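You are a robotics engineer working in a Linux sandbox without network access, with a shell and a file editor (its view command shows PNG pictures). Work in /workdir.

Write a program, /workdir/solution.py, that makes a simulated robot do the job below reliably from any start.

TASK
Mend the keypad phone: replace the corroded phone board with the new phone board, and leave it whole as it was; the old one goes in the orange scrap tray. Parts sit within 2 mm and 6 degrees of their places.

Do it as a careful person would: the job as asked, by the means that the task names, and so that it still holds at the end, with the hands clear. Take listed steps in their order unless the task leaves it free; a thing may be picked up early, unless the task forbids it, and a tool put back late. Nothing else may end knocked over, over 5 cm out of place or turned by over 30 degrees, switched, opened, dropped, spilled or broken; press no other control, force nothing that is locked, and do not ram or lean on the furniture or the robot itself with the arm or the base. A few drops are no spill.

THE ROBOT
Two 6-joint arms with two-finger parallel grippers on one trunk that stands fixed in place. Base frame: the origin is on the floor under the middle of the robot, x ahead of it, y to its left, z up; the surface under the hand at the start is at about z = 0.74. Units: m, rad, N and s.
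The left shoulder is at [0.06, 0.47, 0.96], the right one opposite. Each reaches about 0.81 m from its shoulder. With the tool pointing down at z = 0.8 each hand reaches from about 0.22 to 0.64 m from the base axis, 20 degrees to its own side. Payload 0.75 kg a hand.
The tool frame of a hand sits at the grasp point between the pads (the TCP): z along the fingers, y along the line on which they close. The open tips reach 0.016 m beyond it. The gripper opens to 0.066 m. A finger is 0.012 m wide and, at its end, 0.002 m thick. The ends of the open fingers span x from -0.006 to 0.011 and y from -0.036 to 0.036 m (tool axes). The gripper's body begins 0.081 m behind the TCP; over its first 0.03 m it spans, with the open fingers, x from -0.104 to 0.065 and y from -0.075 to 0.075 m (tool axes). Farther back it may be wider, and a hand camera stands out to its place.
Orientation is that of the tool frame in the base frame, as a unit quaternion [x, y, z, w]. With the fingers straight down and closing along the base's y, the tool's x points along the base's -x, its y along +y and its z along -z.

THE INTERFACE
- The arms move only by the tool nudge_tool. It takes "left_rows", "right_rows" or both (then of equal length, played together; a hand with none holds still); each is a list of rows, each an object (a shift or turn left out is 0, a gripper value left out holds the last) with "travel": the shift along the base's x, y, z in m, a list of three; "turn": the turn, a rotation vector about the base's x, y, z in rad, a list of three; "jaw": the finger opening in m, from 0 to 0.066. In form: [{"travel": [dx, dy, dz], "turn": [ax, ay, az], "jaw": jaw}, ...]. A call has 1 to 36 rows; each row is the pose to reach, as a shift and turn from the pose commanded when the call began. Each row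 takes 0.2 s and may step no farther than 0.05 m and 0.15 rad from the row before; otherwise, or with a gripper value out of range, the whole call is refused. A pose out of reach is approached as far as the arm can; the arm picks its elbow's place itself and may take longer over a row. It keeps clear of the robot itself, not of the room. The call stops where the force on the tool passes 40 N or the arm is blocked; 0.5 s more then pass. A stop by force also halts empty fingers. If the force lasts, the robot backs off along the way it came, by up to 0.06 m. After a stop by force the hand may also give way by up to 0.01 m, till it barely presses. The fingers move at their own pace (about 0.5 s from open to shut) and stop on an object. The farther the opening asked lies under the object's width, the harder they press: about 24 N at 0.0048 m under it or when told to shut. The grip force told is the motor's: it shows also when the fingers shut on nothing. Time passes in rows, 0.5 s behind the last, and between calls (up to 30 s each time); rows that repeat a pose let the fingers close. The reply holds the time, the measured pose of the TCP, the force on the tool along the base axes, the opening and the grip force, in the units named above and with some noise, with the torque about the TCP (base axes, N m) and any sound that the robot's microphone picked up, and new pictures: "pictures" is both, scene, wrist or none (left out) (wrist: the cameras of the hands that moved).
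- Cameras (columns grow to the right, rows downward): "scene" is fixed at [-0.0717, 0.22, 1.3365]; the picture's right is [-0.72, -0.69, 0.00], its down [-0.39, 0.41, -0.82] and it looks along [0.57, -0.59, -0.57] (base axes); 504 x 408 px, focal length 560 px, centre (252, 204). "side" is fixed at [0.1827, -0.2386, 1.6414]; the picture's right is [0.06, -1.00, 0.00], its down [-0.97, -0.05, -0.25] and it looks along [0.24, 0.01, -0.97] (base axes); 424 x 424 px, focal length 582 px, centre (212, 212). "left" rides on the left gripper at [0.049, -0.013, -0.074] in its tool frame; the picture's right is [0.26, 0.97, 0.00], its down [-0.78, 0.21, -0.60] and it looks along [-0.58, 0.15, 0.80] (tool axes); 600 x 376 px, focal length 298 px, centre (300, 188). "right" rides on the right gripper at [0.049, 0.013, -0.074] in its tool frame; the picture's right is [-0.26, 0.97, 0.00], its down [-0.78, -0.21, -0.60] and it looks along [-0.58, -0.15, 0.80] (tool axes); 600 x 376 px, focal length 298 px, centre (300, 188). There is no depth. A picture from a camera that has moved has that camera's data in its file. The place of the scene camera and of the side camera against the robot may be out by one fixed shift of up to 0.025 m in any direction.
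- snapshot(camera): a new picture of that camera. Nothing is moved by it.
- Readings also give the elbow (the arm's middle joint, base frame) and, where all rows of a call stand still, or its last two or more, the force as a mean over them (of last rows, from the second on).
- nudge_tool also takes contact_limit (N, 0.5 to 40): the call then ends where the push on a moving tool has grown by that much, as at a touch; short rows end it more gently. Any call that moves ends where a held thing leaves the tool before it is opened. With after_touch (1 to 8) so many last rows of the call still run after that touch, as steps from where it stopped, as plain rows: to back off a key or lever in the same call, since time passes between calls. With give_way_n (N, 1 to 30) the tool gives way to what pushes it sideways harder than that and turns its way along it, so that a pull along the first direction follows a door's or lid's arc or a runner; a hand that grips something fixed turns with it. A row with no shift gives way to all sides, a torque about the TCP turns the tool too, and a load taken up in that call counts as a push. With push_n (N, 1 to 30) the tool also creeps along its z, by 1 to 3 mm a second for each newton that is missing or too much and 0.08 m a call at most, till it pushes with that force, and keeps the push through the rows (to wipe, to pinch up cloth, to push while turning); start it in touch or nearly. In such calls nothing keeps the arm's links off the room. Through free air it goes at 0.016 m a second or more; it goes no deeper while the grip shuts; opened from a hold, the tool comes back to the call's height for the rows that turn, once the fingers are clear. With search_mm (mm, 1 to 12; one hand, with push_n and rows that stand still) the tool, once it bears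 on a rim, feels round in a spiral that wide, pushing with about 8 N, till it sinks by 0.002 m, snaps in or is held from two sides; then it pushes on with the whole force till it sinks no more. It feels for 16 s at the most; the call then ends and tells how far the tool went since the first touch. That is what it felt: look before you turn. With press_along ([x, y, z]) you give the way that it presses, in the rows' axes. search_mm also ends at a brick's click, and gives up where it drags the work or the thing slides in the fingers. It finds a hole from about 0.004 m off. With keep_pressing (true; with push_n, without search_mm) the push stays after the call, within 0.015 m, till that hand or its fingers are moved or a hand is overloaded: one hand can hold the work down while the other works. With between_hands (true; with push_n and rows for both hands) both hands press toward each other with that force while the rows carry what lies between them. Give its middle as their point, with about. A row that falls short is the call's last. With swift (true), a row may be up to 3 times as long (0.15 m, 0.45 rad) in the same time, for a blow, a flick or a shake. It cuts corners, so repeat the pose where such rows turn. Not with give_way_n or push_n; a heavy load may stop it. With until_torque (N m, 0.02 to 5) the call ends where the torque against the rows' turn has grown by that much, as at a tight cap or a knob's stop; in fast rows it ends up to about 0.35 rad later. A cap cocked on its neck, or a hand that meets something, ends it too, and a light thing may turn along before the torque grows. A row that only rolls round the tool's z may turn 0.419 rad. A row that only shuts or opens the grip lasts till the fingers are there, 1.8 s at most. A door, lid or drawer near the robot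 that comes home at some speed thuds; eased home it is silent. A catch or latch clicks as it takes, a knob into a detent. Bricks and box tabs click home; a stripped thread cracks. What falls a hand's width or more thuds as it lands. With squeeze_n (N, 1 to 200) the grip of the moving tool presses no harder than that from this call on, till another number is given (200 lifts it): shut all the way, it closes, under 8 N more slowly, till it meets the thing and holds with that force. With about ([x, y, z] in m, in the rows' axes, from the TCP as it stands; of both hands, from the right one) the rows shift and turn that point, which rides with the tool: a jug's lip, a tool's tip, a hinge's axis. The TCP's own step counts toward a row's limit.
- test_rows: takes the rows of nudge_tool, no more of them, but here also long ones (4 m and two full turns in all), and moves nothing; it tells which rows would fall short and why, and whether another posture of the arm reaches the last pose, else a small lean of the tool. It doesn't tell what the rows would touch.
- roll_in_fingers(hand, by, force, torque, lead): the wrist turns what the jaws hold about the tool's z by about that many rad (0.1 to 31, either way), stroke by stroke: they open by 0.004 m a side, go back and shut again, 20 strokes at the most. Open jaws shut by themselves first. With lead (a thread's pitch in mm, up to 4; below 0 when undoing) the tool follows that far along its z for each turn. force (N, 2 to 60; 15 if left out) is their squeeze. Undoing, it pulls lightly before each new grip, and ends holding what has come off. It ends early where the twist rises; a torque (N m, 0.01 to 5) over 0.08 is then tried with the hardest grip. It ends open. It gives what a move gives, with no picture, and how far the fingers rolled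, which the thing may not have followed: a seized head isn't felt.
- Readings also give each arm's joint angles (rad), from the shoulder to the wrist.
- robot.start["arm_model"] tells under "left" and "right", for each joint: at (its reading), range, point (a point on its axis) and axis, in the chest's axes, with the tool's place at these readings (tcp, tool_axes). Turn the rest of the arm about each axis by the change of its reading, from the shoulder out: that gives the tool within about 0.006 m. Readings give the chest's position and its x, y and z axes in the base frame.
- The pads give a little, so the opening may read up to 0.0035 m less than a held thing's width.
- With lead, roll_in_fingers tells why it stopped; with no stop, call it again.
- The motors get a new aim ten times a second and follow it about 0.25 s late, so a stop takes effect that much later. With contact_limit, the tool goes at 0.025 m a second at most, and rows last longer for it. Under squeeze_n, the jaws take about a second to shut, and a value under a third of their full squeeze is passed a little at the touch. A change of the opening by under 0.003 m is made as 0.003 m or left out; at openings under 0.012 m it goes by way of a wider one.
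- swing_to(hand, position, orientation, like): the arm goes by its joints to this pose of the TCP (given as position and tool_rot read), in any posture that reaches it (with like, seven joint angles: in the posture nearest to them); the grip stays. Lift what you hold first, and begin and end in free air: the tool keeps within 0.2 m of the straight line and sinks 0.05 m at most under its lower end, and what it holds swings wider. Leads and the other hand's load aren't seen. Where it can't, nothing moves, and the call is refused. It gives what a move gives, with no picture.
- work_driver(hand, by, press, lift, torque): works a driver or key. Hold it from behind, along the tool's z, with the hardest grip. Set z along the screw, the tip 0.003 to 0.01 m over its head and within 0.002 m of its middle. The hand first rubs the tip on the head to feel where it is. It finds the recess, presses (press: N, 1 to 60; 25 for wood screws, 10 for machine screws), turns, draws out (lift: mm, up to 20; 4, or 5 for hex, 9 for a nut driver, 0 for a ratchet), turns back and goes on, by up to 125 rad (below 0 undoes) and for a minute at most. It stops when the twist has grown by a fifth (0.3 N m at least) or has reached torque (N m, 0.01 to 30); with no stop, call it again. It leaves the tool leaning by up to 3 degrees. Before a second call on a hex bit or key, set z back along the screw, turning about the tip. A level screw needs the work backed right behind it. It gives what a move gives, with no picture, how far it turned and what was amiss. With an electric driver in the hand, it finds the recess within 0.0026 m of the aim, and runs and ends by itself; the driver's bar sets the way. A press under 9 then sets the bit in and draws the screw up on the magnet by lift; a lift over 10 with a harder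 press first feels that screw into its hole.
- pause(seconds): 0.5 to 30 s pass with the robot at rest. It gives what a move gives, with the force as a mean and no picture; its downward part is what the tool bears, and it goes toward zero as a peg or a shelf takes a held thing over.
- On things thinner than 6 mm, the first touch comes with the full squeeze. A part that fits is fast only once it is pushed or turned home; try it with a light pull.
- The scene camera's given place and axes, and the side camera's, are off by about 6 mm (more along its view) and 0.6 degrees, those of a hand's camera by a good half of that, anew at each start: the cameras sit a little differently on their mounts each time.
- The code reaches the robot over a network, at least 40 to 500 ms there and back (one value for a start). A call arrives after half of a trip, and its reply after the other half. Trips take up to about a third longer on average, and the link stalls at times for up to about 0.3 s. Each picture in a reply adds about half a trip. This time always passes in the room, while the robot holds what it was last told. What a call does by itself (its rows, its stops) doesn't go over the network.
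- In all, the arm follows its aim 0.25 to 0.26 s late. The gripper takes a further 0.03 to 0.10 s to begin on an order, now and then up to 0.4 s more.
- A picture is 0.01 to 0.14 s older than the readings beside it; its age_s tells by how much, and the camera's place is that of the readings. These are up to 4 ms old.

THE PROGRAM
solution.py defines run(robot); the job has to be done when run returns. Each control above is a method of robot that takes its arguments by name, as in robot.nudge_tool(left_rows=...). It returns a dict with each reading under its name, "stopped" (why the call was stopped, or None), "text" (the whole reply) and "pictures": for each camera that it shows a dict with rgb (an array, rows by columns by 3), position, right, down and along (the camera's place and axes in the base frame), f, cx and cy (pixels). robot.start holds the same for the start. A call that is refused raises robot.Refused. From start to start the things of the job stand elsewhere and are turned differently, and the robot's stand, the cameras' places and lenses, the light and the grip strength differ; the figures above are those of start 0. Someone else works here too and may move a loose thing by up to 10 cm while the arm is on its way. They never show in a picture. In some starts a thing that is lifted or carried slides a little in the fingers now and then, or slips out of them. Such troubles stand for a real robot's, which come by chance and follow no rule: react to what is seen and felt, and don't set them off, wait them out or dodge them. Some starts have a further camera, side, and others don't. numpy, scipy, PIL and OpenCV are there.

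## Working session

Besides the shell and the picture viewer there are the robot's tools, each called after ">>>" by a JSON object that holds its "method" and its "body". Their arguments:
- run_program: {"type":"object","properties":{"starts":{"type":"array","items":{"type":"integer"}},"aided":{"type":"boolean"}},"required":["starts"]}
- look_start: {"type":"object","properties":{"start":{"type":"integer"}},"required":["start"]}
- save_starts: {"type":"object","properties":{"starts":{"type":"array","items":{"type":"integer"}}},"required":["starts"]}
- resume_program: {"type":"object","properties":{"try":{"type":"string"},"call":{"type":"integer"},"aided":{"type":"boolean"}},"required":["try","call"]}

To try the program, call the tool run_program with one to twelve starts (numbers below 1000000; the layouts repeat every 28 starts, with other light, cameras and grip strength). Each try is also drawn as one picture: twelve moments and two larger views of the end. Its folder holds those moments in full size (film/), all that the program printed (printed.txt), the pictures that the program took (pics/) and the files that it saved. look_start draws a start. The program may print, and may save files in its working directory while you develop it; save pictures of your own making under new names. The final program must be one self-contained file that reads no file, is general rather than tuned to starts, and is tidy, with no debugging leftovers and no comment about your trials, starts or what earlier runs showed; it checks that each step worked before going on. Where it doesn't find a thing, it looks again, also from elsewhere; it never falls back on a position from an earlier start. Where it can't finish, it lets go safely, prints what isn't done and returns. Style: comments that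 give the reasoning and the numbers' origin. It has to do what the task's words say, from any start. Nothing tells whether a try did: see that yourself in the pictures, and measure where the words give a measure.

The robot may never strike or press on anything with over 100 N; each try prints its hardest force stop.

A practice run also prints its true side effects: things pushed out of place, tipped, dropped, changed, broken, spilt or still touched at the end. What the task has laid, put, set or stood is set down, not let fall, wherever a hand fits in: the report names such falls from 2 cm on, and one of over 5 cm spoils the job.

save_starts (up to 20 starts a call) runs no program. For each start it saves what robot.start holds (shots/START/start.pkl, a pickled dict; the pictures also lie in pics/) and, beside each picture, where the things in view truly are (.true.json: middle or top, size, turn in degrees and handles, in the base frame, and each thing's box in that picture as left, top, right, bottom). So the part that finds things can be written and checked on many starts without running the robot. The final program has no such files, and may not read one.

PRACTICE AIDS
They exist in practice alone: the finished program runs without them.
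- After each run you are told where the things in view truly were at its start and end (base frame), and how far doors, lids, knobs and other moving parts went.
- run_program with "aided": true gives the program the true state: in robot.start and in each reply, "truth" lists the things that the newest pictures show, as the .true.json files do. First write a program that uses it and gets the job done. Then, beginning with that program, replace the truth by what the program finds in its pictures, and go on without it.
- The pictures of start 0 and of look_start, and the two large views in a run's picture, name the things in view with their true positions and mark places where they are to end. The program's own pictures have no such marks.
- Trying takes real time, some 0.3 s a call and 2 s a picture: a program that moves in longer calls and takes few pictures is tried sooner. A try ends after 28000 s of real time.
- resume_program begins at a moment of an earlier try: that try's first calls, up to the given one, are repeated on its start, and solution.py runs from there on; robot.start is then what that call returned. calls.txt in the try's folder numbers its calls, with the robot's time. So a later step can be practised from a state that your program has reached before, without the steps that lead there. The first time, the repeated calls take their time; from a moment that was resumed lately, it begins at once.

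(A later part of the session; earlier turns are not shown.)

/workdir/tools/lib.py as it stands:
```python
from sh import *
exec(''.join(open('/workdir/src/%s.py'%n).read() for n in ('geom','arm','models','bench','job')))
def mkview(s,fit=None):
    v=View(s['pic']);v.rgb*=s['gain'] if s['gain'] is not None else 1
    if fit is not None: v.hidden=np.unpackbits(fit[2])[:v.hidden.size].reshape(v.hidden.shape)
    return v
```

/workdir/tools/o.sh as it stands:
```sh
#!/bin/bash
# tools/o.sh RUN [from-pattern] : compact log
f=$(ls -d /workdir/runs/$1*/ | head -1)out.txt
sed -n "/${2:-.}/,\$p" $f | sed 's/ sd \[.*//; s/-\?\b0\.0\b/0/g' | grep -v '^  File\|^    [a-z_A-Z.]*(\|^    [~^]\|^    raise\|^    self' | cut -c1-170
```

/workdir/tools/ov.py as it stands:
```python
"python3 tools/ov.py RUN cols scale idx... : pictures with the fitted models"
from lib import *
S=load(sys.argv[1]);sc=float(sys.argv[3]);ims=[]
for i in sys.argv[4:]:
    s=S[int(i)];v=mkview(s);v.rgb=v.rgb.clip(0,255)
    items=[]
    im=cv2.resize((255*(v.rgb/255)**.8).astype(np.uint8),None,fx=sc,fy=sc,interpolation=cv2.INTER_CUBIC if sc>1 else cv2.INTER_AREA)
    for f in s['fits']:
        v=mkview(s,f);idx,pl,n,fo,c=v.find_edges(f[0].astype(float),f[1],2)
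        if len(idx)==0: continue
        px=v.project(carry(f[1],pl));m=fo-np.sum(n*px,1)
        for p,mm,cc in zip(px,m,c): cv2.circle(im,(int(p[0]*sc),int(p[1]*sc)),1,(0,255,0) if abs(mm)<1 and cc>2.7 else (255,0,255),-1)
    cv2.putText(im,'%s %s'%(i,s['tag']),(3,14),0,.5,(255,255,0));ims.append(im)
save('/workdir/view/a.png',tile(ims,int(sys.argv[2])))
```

```bash
cd /workdir; grep -n "green\|!!\|DROP\|HOLD" runs/041_start27/out.txt | sed 's/ sd \[.*//' | cut -c1-150 | head -24; cd tools; python3 ov.py 041_start27 2 0.9 33 38 39 41
```

```text
11:  #1 c5 measure<scan_for<survey green rest 223 0.83  d [21.0 -92.4 2.7|-0.9 -0.4 1.9] hand [-107.5 92.9 200.1|0.1 0.6 -0.0]
37:   !! 59 pop None
44:DROP front cover 0.1192001074528781
45:   !! 65 None dropped for practice
56:  HOLD front cover 0 [] 24.2/28.7/25.4/23.1 [-30.5 -154.6 51.6|-1.7 1.6 7.8]
75:  #15 c105 measure<spot<visit green rest 20 0.30 BAD d [9.0 -6.1 -0.1|0.0 0.2 9.2] hand [-14.6 31.1 58.3|0.8 -0.6 -7.6]
78:  #16 c107 measure<spot<seek_around green rest 103 0.69 BAD d [18.8 -66.1 3.5|-8.2 2.4 8.0] hand [-17.9 72.6 68.9|7.8 -3.0 -7.3]
81:  #17 c109 measure<spot<seek_around green rest 80 0.51 BAD d [1.1 -35.3 6.0|-4.8 0.9 9.0] hand [-30.4 101.0 61.6|3.6 -0.8 -10.9]
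84:  #18 c111 measure<spot<seek_around green rest 96 0.64 BAD d [2.1 -75.1 9.2|-2.7 1.1 7.3] hand [-47.0 54.9 50.3|4.4 -1.5 -1.4]
88:  #19 c114 measure<spot<seek_around green rest 81 0.55 BAD d [12.8 -74.2 4.2|-3.0 -0.6 8.9] hand [-110.2 102.3 61.8|2.2 0.9 -8.3]
91:  #20 c116 measure<spot<seek_around green rest 61 0.68 BAD d [26.0 -80.5 7.7|-5.0 -0.4 7.8] hand [35.7 91.7 62.0|5.1 0.2 -6.8]
94:  #21 c118 measure<spot<seek_around green rest 25 0.14 BAD d [-13.7 40.8 -0.2|0.2 0.2 7.6] hand [-92.5 80.2 57.7|-1.3 0.3 -6.6]
97:  #22 c120 measure<spot<seek_around green rest 117 0.76 BAD d [13.8 -102.3 3.8|-3.3 1.6 7.2] hand [-119.4 42.6 53.6|5.0 -2.3 -5.5]
100:  #23 c122 measure<spot<seek_around green rest 23 0.72 BAD d [-23.2 -86.6 -0.1|-0.0 0.0 5.8] hand [81.1 194.6 57.9|-0.9 0.8 -4.0]
104:  #24 c125 measure<spot<seek_around green rest 55 0.77  d [10.5 -109.1 7.8|-2.8 1.4 6.7] hand [36.2 35.9 61.4|3.6 -1.9 -5.6]
107:  #25 c127 measure<spot<visit green rest 83 0.80  d [-0.8 2.9 4.5|0.8 -0.1 0.3] hand [-11.8 -6.4 46.7|2.2 -1.1 0.2]
136:DROP front cover 0.1591595753492916
137:   !! 162 None dropped for practice
150:  HOLD front cover 3 [] -6.0/-2.6/-5.9/0.4 [-20.2 -130.6 19.2|-3.4 -0.8 21.4]
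169:  #39 c201 measure<spot<visit green rest 9 0.07 BAD d [3.8 -9.3 -0.4|0.0 0.2 0.9] hand [-8.9 36.1 48.1|3.1 -2.2 0.2]
172:  #40 c203 measure<spot<seek_around green rest 28 0.27 BAD d [-89.0 -66.2 -2.4|-0.7 -0.2 -1.5] hand [80.8 95.0 62.6|0.6 0.3 1.6]
175:  #41 c205 measure<spot<seek_around green rest 40 0.51 BAD d [26.4 -72.1 -0.4|0.7 0.2 -6.9] hand [-95.3 144.4 57.3|-1.5 0.2 7.0]
178:  #42 c207 measure<spot<seek_around green rest 88 0.69 BAD d [-11.4 -117.0 6.4|-4.6 3.4 -7.3] hand [-44.8 62.3 56.6|5.1 -3.5 7.7]
181:  #43 c209 measure<spot<seek_around green rest 36 0.65 BAD d [-12.4 -118.8 2.3|-2.4 0.6 -6.5] hand [-110.9 123.5 60.3|2.2 -0.3 7.6]
```

View /workdir/view/a.png

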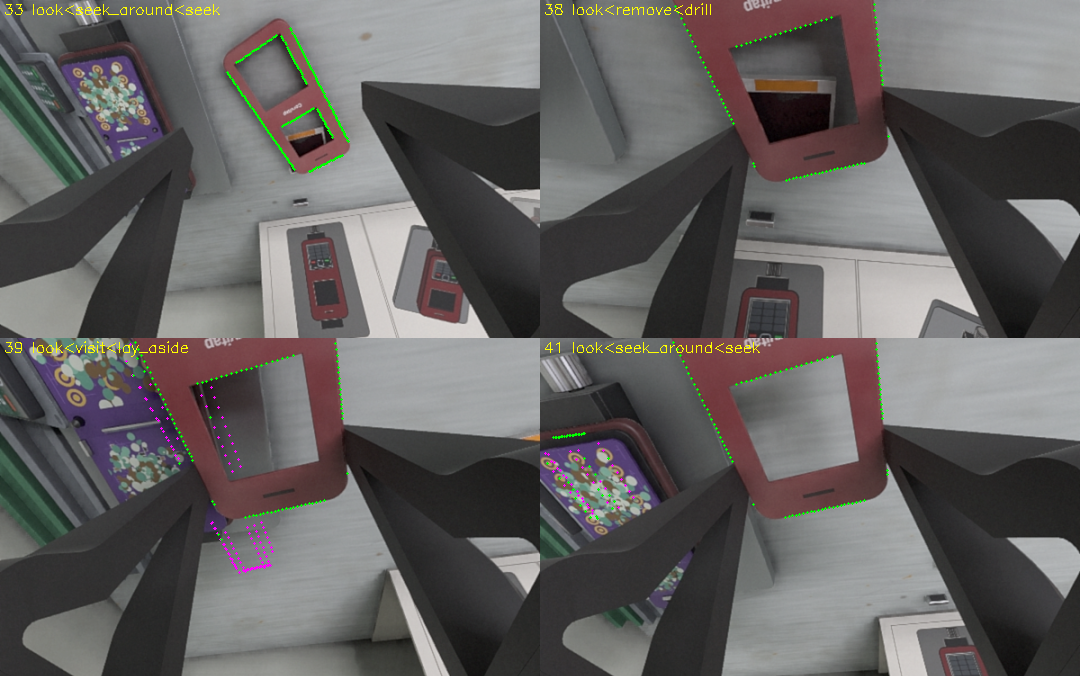

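```bash
cd /workdir; tools/o.sh 041_start27 | sed -n 14,60p | cut -c1-150;  cd tools; python3 ov.py 041_start27 2 0.9 7 8 9 10
```

```text
  #2 c7 measure<scan_for<survey new board 322 0.98  d [24.4 -44.6 6.7|-0.7 0 5.5] hand [-111.9 53.3 181.6|-0.7 0.7 -5.2]
  #2 c7 measure<scan_for<survey scrap tray 187 1.00  d [26.1 59.9 5.3|-1.1 0 -4.2] hand [-113.4 -72.0 193.6|-0.5 0.6 4.5]
CHECKPOINT 0 call 8
    move c9 travel<visit<locate [129.2 -140.6 -110.3|1.6 -0.5 0] err [2.7 -2.4 1.4|1.6 -0.4 -0.5] b -0.4 w 66.0
    move c10 travel<visit<locate [-2.7 2.4 -21.4|-1.6 0.4 0.5] err [0.3 2.7 1.0|-0.1 -0.1 0] b -0.6 w 66.0
  #3 c11 measure<spot<visit phone 228 0.54 BAD d [2.4 -1.4 9.9|-0.4 1.6 1.3] hand [-3.7 3.7 60.0|0.2 -1.6 -1.4]
  #3 c11 measure<spot<visit phone 102 0.86  d [6.4 1.6 -2.1|1.4 0.8 1.7] hand [-7.1 3.0 72.0|-1.6 -0.9 -1.7]
  #3 c11 measure<locate<drill front cover 126 0.67  d [-7.2 -1.0 7.8|0 -1.0 -0.6] hand [0.5 4.0 24.7|-1.6 0.1 -1.1]
    move c12 grip<pick<drill [-0.2 -4.0 -11.6|1.5 -0.1 1.1] err [0.5 -0.2 0.8|0.1 -0.1 0.1] b 1.0 w 61.0
  #4 c13 measure<sight<grip phone 173 0.43 BAD d [1.2 1.1 -1.4|0.5 0.3 -0.1] hand [-8.5 -1.8 62.5|-0.4 -1.4 -0.4]
  #4 c13 measure<sight<grip front cover 148 0.95  d [-2.3 -0.5 3.8|0 0.9 0.7] hand [2.6 0.3 10.1|0.2 -1.0 -0.6]
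    settle 1 calls [2.6 0.4 -1.0|0.2 -1.0 -0.6] -> [-0.5 -0.1 -0.7|0 -0.3 -0.3] b -1.1
    move c15 grip<pick<drill [0.5 0.1 -8.9|0 0.3 0.3] err [1.5 0.6 1.6|0 -0.2 -0.3] b -0.4 w 61.0
    settle 12 calls [1.5 0.6 3.1|0 -0.2 -0.3] -> [-0.1 0.1 0.8|-0.2 0.1 0.1] b -0.4
  #5 c29 measure<sight<close_on phone 171 0.42 BAD d [-0.1 1.3 0.8|0.2 0.3 0] hand [-9.8 -2.5 51.1|-0.4 -0.5 0.3]
  #5 c29 measure<sight<close_on front cover 159 1.00  d [-0.2 0.7 0.1|-0.1 0.6 -0.1] hand [0.1 -0.6 0.8|0 -0.7 0.3]
    settle 12 calls [0.1 -0.6 0.8|0 -0.7 0.3] -> [-0.2 0.1 -0.3|0.2 -0.6 0] b 0
  #6 c43 measure<sight<close_on phone 170 0.41 BAD d [-0.3 0.2 1.7|0 0.3 -0.1] hand [-9.8 -0.9 49.6|0 -0.5 0.1]
  #6 c43 measure<sight<close_on front cover 152 1.00  d [-1.3 -0.6 0.1|-0.1 0.5 -0.1] hand [1.1 0.8 0.2|0.3 -1.1 0.1]
    settle 12 calls [1.1 0.8 0.2|0.3 -1.1 0.1] -> [0 0.1 -0.6|0.2 -1.0 0.1] b -0.6
  #7 c57 measure<sight<close_on phone 170 0.41 BAD d [-1.3 1.2 1.2|0.2 0.1 -0.2] hand [-9.6 -2.3 49.4|-0.3 -0.1 0.1]
  #7 c57 measure<sight<close_on front cover 161 1.00  d [1.3 0.7 -0.2|0 0 -0.1] hand [-1.1 -0.5 -0.4|0.2 -1.0 0.2]
    jaws c58 [-0.8 0.4 0.1|-0.1 0 0] w 51.0 g 22.7 b 0.1
   !! 59 pop None
    move c59 pick<drill [0 0 4.0|0 0 0] err [-0.5 -0.4 -0.9|-0.1 0.2 0] b -1.1 w 51.0
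    move c60 pick<drill [0.5 0.4 4.9|0.1 -0.2 0] err [0.1 -0.4 -1.7|-0.1 0.1 0] b -0.4 w 51.0
  #8 c61 check_hold<look<drill front cover 137 1.00  d [0 -0.2 0|-0.5 -0.3 0.1] hand [-1.9 0.1 -0.3|0.6 -0.6 0]
    move c62 travel<drill [0 0 3.1|0 0 0] err [-1.6 -0.9 -2.3|-0.2 0.3 0] b -1.7 w 51.0
    move c63 travel<drill [11.2 2.5 1.1|1.2 -1.0 0] err [-2.2 1.3 -1.2|0 0.3 0.1] b 0 w 51.0
DRILL front cover 0
DROP front cover 0.1192001074528781
   !! 65 None dropped for practice
PRINT a move was dropped for practice
PRINT c66 the front cover has slipped out of the fingers
    jaws c67 [-0.1 0.6 0.2|0.1 0 -0.1] w 4.7 g 0 b -0.2
    move c68 travel<recover<drill [0 0 7.3|0 0 0] err [-1.3 1.6 -2.3|0.1 0.5 0.1] b -1.0 w 4.7
    move c69 travel<recover<drill [1.3 -1.6 2.3|-1.7 1.0 -0.1] err [-0.1 -0.1 0.3|-0.3 -0.1 0.4] b -0.3 w 4.7
    move c70 travel<seek_around<seek [0 0 59.7|0 0 0] err [0.5 -0.4 -1.0|-0.1 -0.2 0.3] b -1.5 w 4.7
    move c71 travel<seek_around<seek [-0.5 0.4 1.0|0.4 0.4 -0.3] err [-0.3 -0.3 0.1|0 0.2 0.1] b -1.0 w 66.0
  #9 c72 measure<spot<seek_around front cover 90 0.54 BAD d [17.9 19.8 2.3|-2.3 -1.3 7.8] hand [-20.3 -21.7 122.1|2.4 1.5 -7.3]
  #9 c72 measure<spot<seek_around front cover 98 0.57 BAD d [15.8 7.4 0.8|-2.5 2.9 7.9] hand [-25.0 -9.1 110.5|2.6 -2.7 -7.4]
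  #9 c72 measure<spot<seek_around front cover 158 1.00  d [3.6 12.2 7.3|-1.8 1.6 8.1] hand [-9.9 -13.2 77.8|1.8 -1.4 -7.7]
  HOLD front cover 0 [] 24.2/28.7/25.4/23.1 [-30.5 -154.6 51.6|-1.7 1.6 7.8]
    move c73 travel<visit<locate [5.6 12.1 -40.1|0 -0.2 7.7] err [-2.3 1.4 0.7|0.2 0 0] b 0.8 w 66.0
    move c74 travel<visit<locate [2.3 -1.4 -20.7|-0.2 0 0] err [-0.9 0.7 -0.9|0.1 0.1 0] b 0.8 w 66.0
  #10 c75 measure<spot<visit front cover 162 1.00  d [2.3 3.2 0.6|0.5 -0.3 0.3] hand [-3.5 -2.7 16.9|1.3 -1.4 -0.3]
    move c76 grip<pick<remove [3.5 3.8 24.1|-1.5 1.1 0.3] err [1.1 -0.7 -1.2|-0.1 -0.1 -0.4] b -1.5 w 61.0
```

View /workdir/view/a.png

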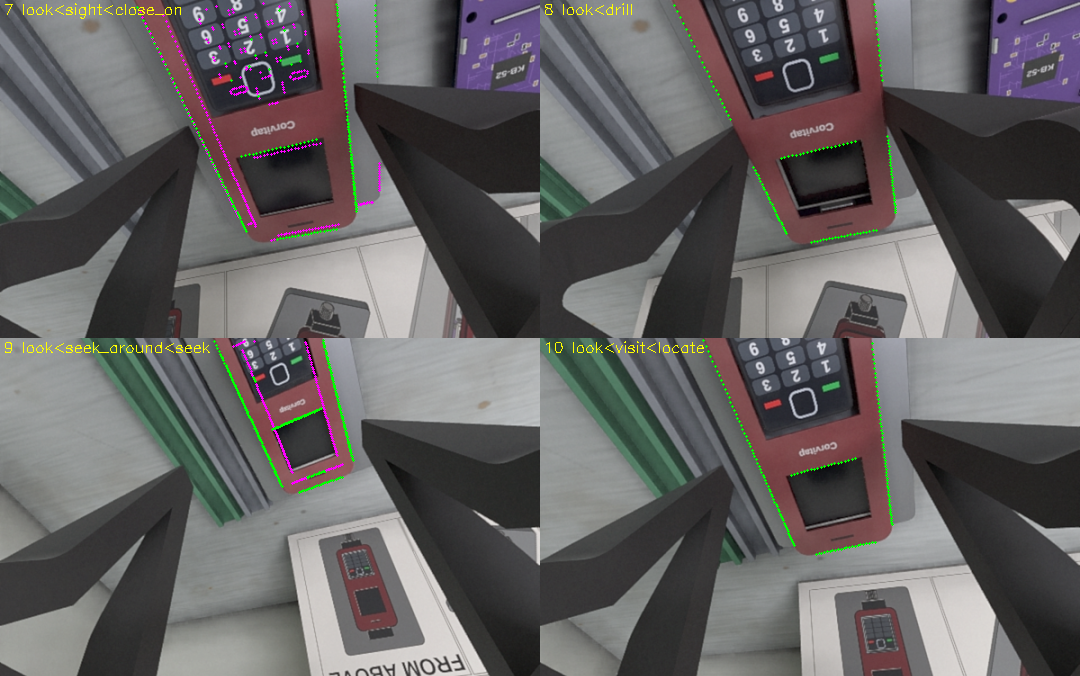

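```bash
cd /workdir && wc -l src/*.py && cat src/geom.py src/arm.py
```

```text
  266 src/arm.py
  133 src/bench.py
  321 src/geom.py
  755 src/job.py
  265 src/models.py
   56 src/models0.py
 1796 total
import copy
import functools
import math

import cv2
import numpy as np
from scipy import ndimage, special
from scipy.spatial.transform import Rotation

MM = 0.001
DEG = math.pi / 180


# ---------------------------------------------------------------- frames
# A pose is a 4 x 4 matrix. "a_b" is frame b as seen from frame a.

def pose(shift=(0, 0, 0), turn=(0, 0, 0)):
    """The pose with this origin and this rotation vector."""
    out = np.eye(4)
    out[:3, :3] = Rotation.from_rotvec(turn).as_matrix()
    out[:3, 3] = shift
    return out


def at_mm(x=0.0, y=0.0, z=0.0, yaw=0.0):
    return pose((x * MM, y * MM, z * MM), (0, 0, yaw))


def inv(a_b):
    out = np.eye(4)
    out[:3, :3] = a_b[:3, :3].T
    out[:3, 3] = -a_b[:3, :3].T @ a_b[:3, 3]
    return out


def carry(a_b, points):
    return np.asarray(points) @ a_b[:3, :3].T + a_b[:3, 3]


def turn_of(a_b):
    return Rotation.from_matrix(a_b[:3, :3]).as_rotvec()


def yaw_of(a_b):
    return math.atan2(a_b[1, 0], a_b[0, 0])


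def six(a_b):
    return np.r_[a_b[:3, 3], turn_of(a_b)]


def spread(xy, z, tilt, yaw):
    """Standard deviations of a pose in its own axes, from mm and degrees."""
    return np.array([xy * MM, xy * MM, z * MM, tilt * DEG, tilt * DEG, yaw * DEG])


# ---------------------------------------------------------------- edge models
# Colour weights: the weighted sum of r, g, b is higher inside an outline than
# outside. Differences of channels ignore shadows and glare on grey things.
RED = (1.0, -0.5, -0.5)
PURPLE = (0.3, -1.0, 0.7)
GOLD = (0.6, 0.4, -1.0)
GREEN = (-0.6, 1.0, -0.4)
BLUE = (-1.0, 0.2, 0.8)
ORANGE = (1.0, 0.0, -1.0)
LIGHT = (1 / 3, 1 / 3, 1 / 3)
DARK = (-1 / 3, -1 / 3, -1 / 3)
BLACK = (-0.3, -0.4, -0.3)  # as DARK, but of two edges close together the darker one counts
EITHER = (0.3, 0.4, 0.3)  # for bare metal, which is lighter or darker as the lamp falls

# An edge model is an array with a row for each sample point: place (3),
# outward normal (3), depth of the wall under the edge, colour weights (3),
# direction of the edge (3).
PLACE, NORMAL, WALL, COLOUR, RUN = slice(0, 3), slice(3, 6), 6, slice(7, 10), slice(10, 13)
ONLY_FAR = -1.0  # as a wall depth: use the edge only where its wall is hidden


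def edge_rows(points, normals, z, colour, wall):
    n = len(points)
    normals = np.c_[normals, np.zeros(n)]
    return np.c_[np.asarray(points) * MM, np.full(n, z * MM), normals, np.full(n, wall * MM),
                 np.tile(colour, (n, 1)), np.cross((0, 0, 1), normals)]


def slanted(a, b, outward, colour, count):
    """An edge between two points in space (mm)."""
    a, b = np.array(a, float) * MM, np.array(b, float) * MM
    points = a + np.outer((np.arange(count) + 0.5) / count, b - a)
    rest = np.r_[outward, 0, colour, (b - a) / np.linalg.norm(b - a)]
    return np.c_[points, np.tile(rest, (count, 1))]


def line(a, b, z, colour, wall=0.0, step=1.5):
    """A level edge from a to b (mm), with the coloured side on its left."""
    a, b = np.array(a, float), np.array(b, float)
    length = np.linalg.norm(b - a)
    n = max(2, round(length / step))
    points = a + np.outer((np.arange(n) + 0.5) / n, b - a)
    normal = np.array([b[1] - a[1], a[0] - b[0]]) / length
    return edge_rows(points, np.tile(normal, (n, 1)), z, colour, wall)


def box(x0, x1, y0, y1, z, colour, wall=0.0, corner=0.7, step=1.5, sides="NRFL", hole=False):
    """The straight sides (Near, Right, Far, Left) of a rectangle or of a hole."""
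    c = corner
    ends = {"N": ((x0, y1 - c), (x0, y0 + c)), "R": ((x0 + c, y0), (x1 - c, y0)),
            "F": ((x1, y0 + c), (x1, y1 - c)), "L": ((x1 - c, y1), (x0 + c, y1))}
    order = -1 if hole else 1
    return np.vstack([line(*ends[s][::order], z, colour, wall, step) for s in sides])


def ring(x, y, radius, z, colour, wall=0.0, count=10, hole=False):
    angle = np.arange(count) * 2 * math.pi / count
    out = np.c_[np.cos(angle), np.sin(angle)]
    return edge_rows((x, y) + radius * out, -out if hole else out, z, colour, wall)


def moved(edges, a_b):
    out = edges.copy()
    out[:, PLACE] = carry(a_b, edges[:, PLACE])
    for columns in (NORMAL, RUN):
        out[:, columns] = edges[:, columns] @ a_b[:3, :3].T
    return out


def outlines_from(eye, edges):
    """Where the model's colours end as seen from this point, and which points count."""
    place = edges[:, PLACE].copy()
    sight = eye - place
    facing = np.sum(sight * edges[:, NORMAL], 1) / np.linalg.norm(sight, axis=1)
    # A wall that faces the camera carries the colour down to its foot.
    place[:, 2] -= np.where(facing > 0, np.maximum(edges[:, WALL], 0), 0)
    return place, (edges[:, WALL] >= 0) | (facing < 0.03)


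# ---------------------------------------------------------------- pictures

class View:
    """One picture, and a mask of what the fingers and their load hide in it."""

    def __init__(self, picture):
        self.rgb = np.array(picture["rgb"], np.float32)
        self.f = picture["f"]
        self.centre = np.array([picture["cx"], picture["cy"]])
        self.hidden = np.zeros(self.rgb.shape[:2], np.uint8)

    def project(self, points):
        return self.centre + self.f * points[..., :2] / np.maximum(points[..., 2:], 1e-3)

    def sample(self, pixels, image=None):
        """Values at these places; the middle of the first pixel is (0.5, 0.5)."""
        grid = (pixels - 0.5).astype(np.float32)
        return cv2.remap(self.rgb if image is None else image, grid[..., 0], grid[..., 1],
                         cv2.INTER_LINEAR, borderMode=cv2.BORDER_REPLICATE)

    def shows(self, pixels):
        rows, columns = self.hidden.shape
        u, v = np.floor(pixels).astype(int).T
        inside = (u >= 3) & (u < columns - 3) & (v >= 3) & (v < rows - 3)
        return inside & (self.hidden[v.clip(0, rows - 1), u.clip(0, columns - 1)] == 0)

    def outline(self, points, margin=3):
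        """Mask of the convex hull of points that are given in the camera's frame."""
        mask = np.zeros_like(self.hidden)
        pixels = np.round(self.project(points).clip(-4000, 4000)).astype(np.int32)
        hull = cv2.convexHull(pixels)
        cv2.fillConvexPoly(mask, hull, 1)
        if margin:
            cv2.polylines(mask, [hull], True, 1, 2 * margin)
        return mask

    def changes_since(self, earlier, count=3):
        """Lines of sight to where the picture differs most from one taken at about the same place."""
        now, then = (cv2.GaussianBlur(view.rgb, (0, 0), 0.7) for view in (self, earlier))
        shown = 1 - cv2.dilate(self.hidden, np.ones((9, 9)), borderValue=1)
        warp = np.eye(3, dtype=np.float32)
        for blur in (15, 3):
            warp = cv2.findTransformECC(now.mean(2), then.mean(2), warp, cv2.MOTION_HOMOGRAPHY,
                                        (cv2.TERM_CRITERIA_COUNT, 25, 0), shown, blur)[1]
        then = cv2.warpPerspective(then, warp, shown.shape[::-1], flags=cv2.INTER_LINEAR | cv2.WARP_INVERSE_MAP,
                                   borderMode=cv2.BORDER_REPLICATE)
        # Only what no shift of a pixel explains counts.
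        near = np.ones((3, 3))
        excess = np.maximum(now - cv2.dilate(then, near), cv2.erode(then, near) - now).max(2)
        change = cv2.GaussianBlur((excess - 3).clip(0, 25) * shown, (0, 0), 5)
        sights = []
        for _ in range(count):
            peak = cv2.minMaxLoc(change)[3]
            sights.append(np.r_[(np.add(peak, 0.5) - self.centre) / self.f, 1])
            cv2.circle(change, peak, 18, 0, -1)
        return sights

    def from_above(self, cam_plane, half, cell):
        """A square of a plane as seen from above (rows along x), and where it shows."""
        ticks = np.arange(-half, half + 1) * cell
        grid = np.stack([*np.meshgrid(ticks, ticks, indexing="ij"), np.zeros((len(ticks),) * 2)], -1)
        pixels = self.project(carry(cam_plane, grid)).clip(-9, 9999)
        blur = 0.4 * cell * self.f / np.linalg.norm(cam_plane[:3, 3])
        picture = self.sample(pixels, cv2.GaussianBlur(self.rgb, (0, 0), blur))
        return picture, self.shows(pixels.reshape(-1, 2)).reshape(grid.shape[:2])

    def search(self, edges, guess, span, turn, cell, count=4):
        """The best matches of a level model within span and turn of the guess."""
        level = np.median(edges[:, 2])
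        edges = edges[::math.ceil(len(edges) / 160)]
        radius = np.linalg.norm(edges[:, :2], axis=1).max()
        reach, rim = math.ceil(span / cell), math.ceil((radius + 0.03) / cell)
        picture, shown = self.from_above(guess @ pose((0, 0, level)), reach + rim, cell)
        shown = cv2.erode(shown.astype(np.float32), np.ones((3, 3)))

        @functools.cache
        def response(colour, sector):
            """Near 1 by an edge of this colour and direction, near 0 in clutter."""
            signal = picture @ np.array(colour, np.float32)
            dx, dy = (cv2.Sobel(signal, -1, k, 1 - k, scale=-1 / 8) for k in (0, 1))
            cos, sin = math.cos(sector * math.pi / 8), math.sin(sector * math.pi / 8)
            fall = dx * cos + dy * sin
            fall = (abs(fall) if colour == EITHER else fall) - abs(dy * cos - dx * sin)
            edge = cv2.dilate(((fall - 1) / 6).clip(0, 1) * shown, np.ones((3, 3)))
            return (cv2.blur(edge, (3, 3)) - 0.7 * cv2.blur(edge, (17, 17))) * shown

        eye = inv(guess)[:3, 3]
        size = 2 * reach + 1
        best, best_yaw = np.full((size, size), -1.0), np.zeros((size, size))
        for yaw in np.linspace(-turn, turn, 2 * math.ceil(turn * radius / cell / 2) + 1):
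            turned = moved(edges, at_mm(yaw=yaw))
            place, usable = outlines_from(eye, turned)
            # Each point is carried along its line of sight into the rectified plane.
            flat = eye[:2] + (place - eye)[:, :2] * ((eye[2] - level) / (eye[2] - place[:, 2:]))
            corners = rim + np.round(flat / cell).astype(int).clip(-rim, rim)
            sectors = np.round(np.arctan2(turned[:, 4], turned[:, 3]) * 8 / math.pi) % 16
            total, seen = np.zeros((2, size, size), np.float32)
            for k in np.flatnonzero(usable):
                window = tuple(slice(c, c + size) for c in corners[k])
                total += response(tuple(turned[k, COLOUR]), sectors[k])[window]
                seen += shown[window]
            score = total / (0.6 * seen + 0.4 * usable.sum())
            best_yaw[score > best] = yaw
            best = np.maximum(best, score)
        matches = []
        for _ in range(count):
            i, j = np.unravel_index(best.argmax(), best.shape)
            shift = ((i - reach) * cell, (j - reach) * cell, 0)
            matches.append(guess @ pose(shift, (0, 0, best_yaw[i, j])))
            best[max(i - 4, 0):i + 5, max(j - 4, 0):j + 5] = -1
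        return matches

    def find_edges(self, edges, cam_thing, reach):
        """Seek each visible model point along its normal, within reach pixels.

        Gives the indices of the visible points, their places, their normals in
        the picture, the found places along these normals and the contrasts.
        """
        place, usable = outlines_from(inv(cam_thing)[:3, 3], edges)
        in_cam = carry(cam_thing, place)
        pixel = self.project(in_cam)
        index = np.flatnonzero(usable & (in_cam[:, 2] > 0.02) & self.shows(pixel))
        place, pixel, normal3 = place[index], pixel[index], edges[index, NORMAL]
        if len(index) == 0:
            return index, place, pixel, np.zeros(0), np.zeros(0)
        tangent = self.project(carry(cam_thing, place + 1e-4 * edges[index, RUN])) - pixel
        tangent /= np.linalg.norm(tangent, axis=1, keepdims=True)
        normal = tangent[:, ::-1] * (1, -1)
        outward = self.project(carry(cam_thing, place + 1e-4 * normal3)) - pixel
        normal *= np.sign(np.sum(normal * outward, 1, keepdims=True))
        steps = np.arange(-reach - 3, reach + 3.01, 0.5)
        lines = pixel[:, None] + steps[:, None] * normal[:, None]
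        rgb = sum(self.sample(lines + k * tangent[:, None]) for k in (-1, 0, 1)) / 3
        signal = np.einsum("nsc,nc->ns", rgb, edges[index, COLOUR])
        black = np.all(edges[index, COLOUR] == BLACK, 1)
        signal[black] = -80 * np.log(10 - signal[black])
        # The fall of the signal per pixel, smoothed over about the lens's blur.
        fall = -2 * ndimage.gaussian_filter1d(signal, 1.4, axis=1, order=1, mode="nearest")
        either = np.all(edges[index, COLOUR] == EITHER, 1)
        fall[either] = abs(fall[either])
        peak = (fall[:, 1:-1] >= fall[:, :-2]) & (fall[:, 1:-1] > fall[:, 2:])
        near = np.exp(-0.5 * (steps[1:-1] / (0.7 * reach)) ** 2) * (abs(steps[1:-1]) <= reach)
        merit = np.sqrt(fall[:, 1:-1].clip(0)) * peak * near
        best = merit.argmax(1) + 1
        rows = np.arange(len(index))
        before, top, after = (fall[rows, best + k] for k in (-1, 0, 1))
        bend = np.minimum(before - 2 * top + after, -1e-6)
        offset = steps[best] + 0.25 * ((before - after) / bend).clip(-1, 1)
        contrast = np.where(merit.max(1) > 0, top, 0)
        return index, place, normal, np.sum(normal * pixel, 1) + offset, contrast

    def fit(self, edges, guess, doubt, reaches=(8, 5, 3, 2, 2), bloom=1e-3):
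        """Fit a model's pose in the camera's frame; guess and doubt are the prior.

        bloom is how far (pixels) glare may have moved all edges in or out alike.
        """
        cam_thing, swell = guess, 0.0
        prior = np.diag(1 / np.r_[doubt, bloom] ** 2)
        for reach in reaches:
            index, place, normal, found, contrast = self.find_edges(edges, cam_thing, reach)
            if len(index) < 8:
                return Fit(cam_thing, 0, len(index))
            # Grain gives falls of up to about 1.5 grey levels per pixel.
            trust = ((contrast - 1.5) / 4).clip(0, 1)
            for scale in np.geomspace(reach, max(0.5 + bloom, reach / 5), 4):
                in_cam = carry(cam_thing, place)
                miss = found - np.sum(normal * self.project(in_cam), 1) - swell
                push = self.f / in_cam[:, 2:] * np.c_[
                    normal, -np.sum(normal * in_cam[:, :2], 1) / in_cam[:, 2]]
                push = push @ cam_thing[:3, :3]
                jacobian = np.c_[push, np.cross(place, push), np.ones(len(push))]
                # Neighbouring points err alike, so each counts as good to 1 pixel.
                weight = trust / (1 + (miss / scale) ** 2) ** 2
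                information = jacobian.T @ (weight[:, None] * jacobian) + prior
                pull = jacobian.T @ (weight * miss) - prior @ np.r_[six(inv(guess) @ cam_thing), swell]
                step = np.linalg.solve(information, pull)
                cam_thing, swell = cam_thing @ pose(step[:3], step[3:6]), swell + step[6]
        return Fit(cam_thing, int(np.sum((abs(miss) < 1 + bloom) & (trust > 0.3))), len(index))


class Fit:
    """A fitted pose, and how many of the visible model points agree with it."""

    def __init__(self, cam_thing, hits, visible):
        self.pose, self.hits = cam_thing, hits
        self.share = hits / max(visible, 1)


# ---------------------------------------------------------------- the arm
# The hand frame has its origin between the ends of the fingers. With the
# fingers down its axes are the base's: x ahead, y along the jaws, z up.
TOOL_HAND = pose((0.0035, 0, 0.016), (0, math.pi, 0))
OPEN = 0.066
JOINTS = [0, 1, 3, 4, 5, 6]  # the third of the seven readings is no real joint
LIFT, ELBOW, ROLL = 1, 2, 5

# Friction holds each joint until its aim is this far away (rad), and each new
# aim scatters by the second amount; both come from stepping single joints.
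STICTION = np.array([2.55, 0, 0, 2.9, 2.6, 3.0]) * 1e-3
SCATTER = np.array([1.5, 2.8, 3.3, 2.4, 3.1, 3.0]) * 1e-3
ENCODER_STEP = 1.53e-3
# The friction and the sag of shoulder and elbow grow with the lever on which the
# hand's weight acts (rad per m); fitted to some hundred moves over the table.
LOADED_STICTION, SAG = 0.027, 0.04


class Mishap(Exception):
    """A step did not work; it may be tried again."""


class Blocked(Mishap):
    """Something is in the way of the fingers."""


def gap(a, b):
    """Shift and turn, in the base's axes, that lead from pose a to pose b."""
    return np.r_[b[:3, 3] - a[:3, 3], turn_of(b @ inv(a))]


def shifted(a, step):
    """Pose a after a shift (and turn) in the base's axes."""
    out = a.copy()
    out[:3, 3] += step[:3]
    if len(step) == 6:
        out[:3, :3] = Rotation.from_rotvec(step[3:]).as_matrix() @ a[:3, :3]
    return out


def raised(a, height):
    return shifted(a, (0, 0, height))


class Arm:
    """The right arm, driven so that the fingers come to rest where they are sent."""

    def __init__(self, robot):
        self.robot = robot
        self.reply = robot.start
        model, chest = robot.start["arm_model"]["right"], robot.start["chest position"]
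        self.zero = np.array(model["at"])[JOINTS]
        self.points = np.array(model["point"])[JOINTS] + chest
        self.axes = np.array(model["axis"])[JOINTS]
        self.limits = np.array(model["range"])[JOINTS]
        axes = Rotation.from_matrix(np.array(model["tool_axes"]).T)
        self.zero_hand = pose(np.add(model["tcp"], chest), axes.as_rotvec()) @ TOOL_HAND
        # The joint angles at which the present command would leave no friction.
        self.aim, self.aim_variance = self.joints(), np.full(6, 1e-4)
        self.sounds = []
        # The turn from the hand's attitude as read to its true one. It comes from
        # errors of the joints, so it is kept in axes that turn with the first one.
        self.lean = Rotation.identity()

    def joints(self):
        return np.array(self.reply["right_joint angles"])[JOINTS]

    def read(self):
        turn = Rotation.from_quat(self.reply["right_tool_rot"]).as_rotvec()
        return pose(self.reply["right_position"], turn) @ TOOL_HAND

    def hand(self):
        return shifted(self.read(), np.r_[0, 0, 0, self.swing().apply(self.lean.as_rotvec())])

    def swing(self):
        return Rotation.from_rotvec((0, 0, self.joints()[0]))

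    def correct(self, turn):
        """Note that the hand is truly turned by this much more, about the base's axes."""
        self.lean = Rotation.from_rotvec(self.swing().inv().apply(turn)) * self.lean

    def width(self):
        return self.reply["right_width"]

    def force(self):
        return np.array(self.reply.get("right_mean force", self.reply["right_ft_force"]))

    def bearing(self):
        """The upward force that the shoulder's lift motor shows, with its friction."""
        lever = self.forward(self.joints())[1][:, LIFT]
        return lever @ np.r_[self.force(), self.reply["right_ft_torque"]] / lever[2]

    def arc(self):
        """The shift of the hand per unit of rise when the lift joint moves alone."""
        lever = self.forward(self.joints())[1][:3, LIFT]
        return lever / lever[2]

    def forward(self, joints):
        """The hand's pose at these joint angles, and its Jacobian."""
        chain, axes, points = np.eye(4), [], []
        for point, axis, angle in zip(self.points, self.axes, joints - self.zero):
            axes.append(chain[:3, :3] @ axis)
            points.append(carry(chain, point))
            chain = chain @ pose(point, axis * angle) @ pose(-point)
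        hand = chain @ self.zero_hand
        return hand, np.r_[np.cross(axes, hand[:3, 3] - np.array(points)).T, np.array(axes).T]

    def stiction(self, joints):
        return STICTION + LOADED_STICTION * abs(self.forward(joints)[1][2])

    def command(self, aim):
        """The pose of the tool that has to be asked for so that it sags to this aim."""
        return self.forward(aim + SAG * self.forward(aim)[1][2])[0] @ inv(TOOL_HAND)

    def inverse(self, goal, joints):
        for _ in range(3):
            hand, jacobian = self.forward(joints)
            joints = joints + np.linalg.solve(jacobian, gap(hand, goal))
        return joints

    def solve(self, goal):
        """The joint angles for a pose, with the wrist's roll within half a turn; None if out of reach."""
        joints, now = self.joints(), self.hand()
        joints[ROLL] -= yaw_of(goal) - yaw_of(now)
        begin, goal = self.forward(joints)[0], shifted(self.forward(self.joints())[0], gap(now, goal))
        for share in (0.25, 0.5, 0.75, 1, 1):
            joints = self.inverse(shifted(begin, share * gap(begin, goal)), joints)
        joints[ROLL] = (joints[ROLL] + math.pi) % (2 * math.pi) - math.pi
        free = np.all((joints > self.limits[:, 0] + 0.05) & (joints < self.limits[:, 1] - 0.05))
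        # With the elbow straighter than 0.7 rad the hand no longer follows well.
        if free and joints[ELBOW] > 0.7 and np.linalg.norm(gap(self.forward(joints)[0], goal)) < 1 * MM:
            return joints
        return None

    def within_reach(self, goal):
        """The pose itself or, if it is too far, the same with the wrist leaning in."""
        inward = np.cross(goal[:3, 3] - self.points[0], (0, 0, 1))
        for angle in range(0, 33, 2):
            leaning = shifted(goal, np.r_[0, 0, 0, angle * DEG * inward / np.linalg.norm(inward)])
            if self.solve(leaning) is not None:
                return leaning
        raise Mishap("the hand does not reach its goal")

    def roll_to(self, angle):
        """Turn the last joint alone; it cannot pass the half turn, so no short cut."""
        step = np.eye(6)[ROLL] * (angle - self.aim[ROLL]) / 2
        count = math.ceil(abs(step[ROLL]) / 0.14)
        for _ in range(2):
            self.send([self.aim + step * (k + 1) / count for k in (*range(count), count - 1)])

    def send(self, aims, jaw=None, touching=False, **options):
        """Play these joint aims as rows, and update the estimate of the aim."""
        before, origin = self.joints(), self.command(self.aim)
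        rows = []
        for aim in aims:
            step = gap(origin, self.command(aim))
            rows.append({"travel": step[:3].tolist(), "turn": step[3:].tolist()})
            if jaw is not None:
                rows[-1]["jaw"] = float(np.clip(jaw, 0, OPEN))
        self.reply = self.robot.nudge_tool(right_rows=rows, pictures="none", **options)
        if self.reply.get("heard"):
            self.sounds.append(self.reply["heard"])
        # A long move changes the sag by about 0.4 % of its length.
        self.aim_variance += 2e-4 ** 2 + (0.004 * np.linalg.norm(aims[-1] - self.aim)) ** 2
        self.aim = aims[-1]
        if self.reply["stopped"] or "out of reach" in self.reply["text"]:
            self.aim, self.aim_variance = self.joints(), np.full(6, 1e-4)
        elif not touching:
            self.learn_aim(self.joints() - before)
        if self.reply["stopped"]:
            raise Blocked("a move was " + self.reply["stopped"])

    def learn_aim(self, went):
        """A Kalman filter for each joint's aim.

        A joint that moved trails its aim by its stiction. One that stood still
        only tells that its aim is no farther than that, which cuts off the
        tail of the estimate.
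        """
        slack, moved = self.aim - self.joints(), abs(went) > ENCODER_STEP / 2
        side = np.sign(np.where(moved, went, slack))
        sigma = np.sqrt(self.aim_variance + (1.35 * SCATTER) ** 2)
        excess = (side * slack - self.stiction(self.joints()) - ~moved * ENCODER_STEP / 2) / sigma
        tail = math.sqrt(2 / math.pi) / special.erfcx(excess.clip(-20) / math.sqrt(2))
        self.aim = self.aim - side * np.where(moved, excess, tail) * self.aim_variance / sigma
        self.aim_variance *= 1 - np.where(moved, 1, tail * (tail - excess)) * self.aim_variance / sigma ** 2

    def path(self, goal, pace):
        """Joint aims along a straight line, each leading its joint by the stiction."""
        step = gap(self.hand(), goal)
        joints = self.joints()
        begin = self.forward(joints)[0]
        count = math.ceil(max(np.linalg.norm(step[:3]) / pace, np.linalg.norm(step[3:]) / 0.08, 1))
        count = min(count, 32)
        aims = []
        for k in range(1, count + 1):
            last, joints = joints, self.inverse(shifted(begin, step * k / count), joints)
            lead = ((joints - last) * count / SCATTER / 2).clip(-1, 1)
            aims.append(joints + lead * self.stiction(joints))
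        return aims

    def move(self, goal, pace=0.025, **options):
        aims = self.path(goal, pace)
        self.send(aims + aims[-1:] * 2, **options)

    def settle(self, goal, xy=0.5 * MM, z=1.5 * MM, turn=0.6 * DEG, along=(0, 0, 1), tries=12):
        """Creep up to a pose, moving only those joints that are worth their scatter.

        The hand may end up to z higher or lower, on the line of direction along.
        """
        scale = np.eye(6)
        scale[:2, 2] = -np.array(along[:2])
        scale /= np.array([xy, xy, z, turn, turn, turn])[:, None]
        for _ in range(tries):
            if self.bearing() > 6:
                raise Blocked("the hand bears on something")
            error = scale @ gap(self.hand(), goal)
            if np.all(abs(error) <= 1):
                break
            joints = self.joints()
            jacobian = scale @ self.forward(joints)[1]
            risk = np.sum((0.6 * SCATTER * jacobian) ** 2, 0)
            best = (math.inf, None)
            for code in range(1, 64):
                used = (code >> np.arange(6)) & 1 == 1
                step = np.zeros(6)
                step[used] = np.linalg.lstsq(jacobian[:, used], error, rcond=None)[0]
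                cost = np.sum((error - jacobian @ step) ** 2) + risk[used].sum()
                best = min(best, (cost, step), key=lambda pair: pair[0])
            step = best[1]
            self.send([joints + step + np.sign(step) * (self.stiction(joints) - 0.7 * SCATTER)] * 2)

    def sink(self, depth):
        """Aim this far under the hand by the lift joint alone.

        Friction holds the other joints, so the hand keeps to one known arc.
        """
        aim = self.joints()
        step = -depth / self.forward(aim)[1][2, LIFT]
        aim[LIFT] += step + np.sign(step) * self.stiction(aim)[LIFT]
        self.send([aim] * 3, touching=True)

    def deepen(self, depth):
        """Lower the aim farther along that arc."""
        step = -depth / self.forward(self.aim)[1][2, LIFT]
        self.send([self.aim + step * np.eye(6)[LIFT]] * 3, touching=True)

    def press(self, depth):
        """Lower the aim straight down; on something firm each mm adds about 1.6 N."""
        self.send([self.inverse(raised(self.forward(self.aim)[0], -depth), self.aim)] * 3, touching=True)

    def slide(self, shift):
        """Aim sideways, while the lift joint keeps up its pressure."""
        joints = self.joints()
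        step = np.linalg.solve(self.forward(joints)[1], np.r_[shift[:2], 0, 0, 0, 0])
        aim = joints + step + (step / SCATTER).clip(-1, 1) * self.stiction(joints)
        aim[LIFT] = self.aim[LIFT] + step[LIFT]
        self.send([aim] * 3, touching=True)

    def relax(self):
        self.send([self.joints()] * 2, touching=True)

    def jaws(self, opening, **options):
        self.send([self.aim] * 6, jaw=opening, touching=True, **options)
```

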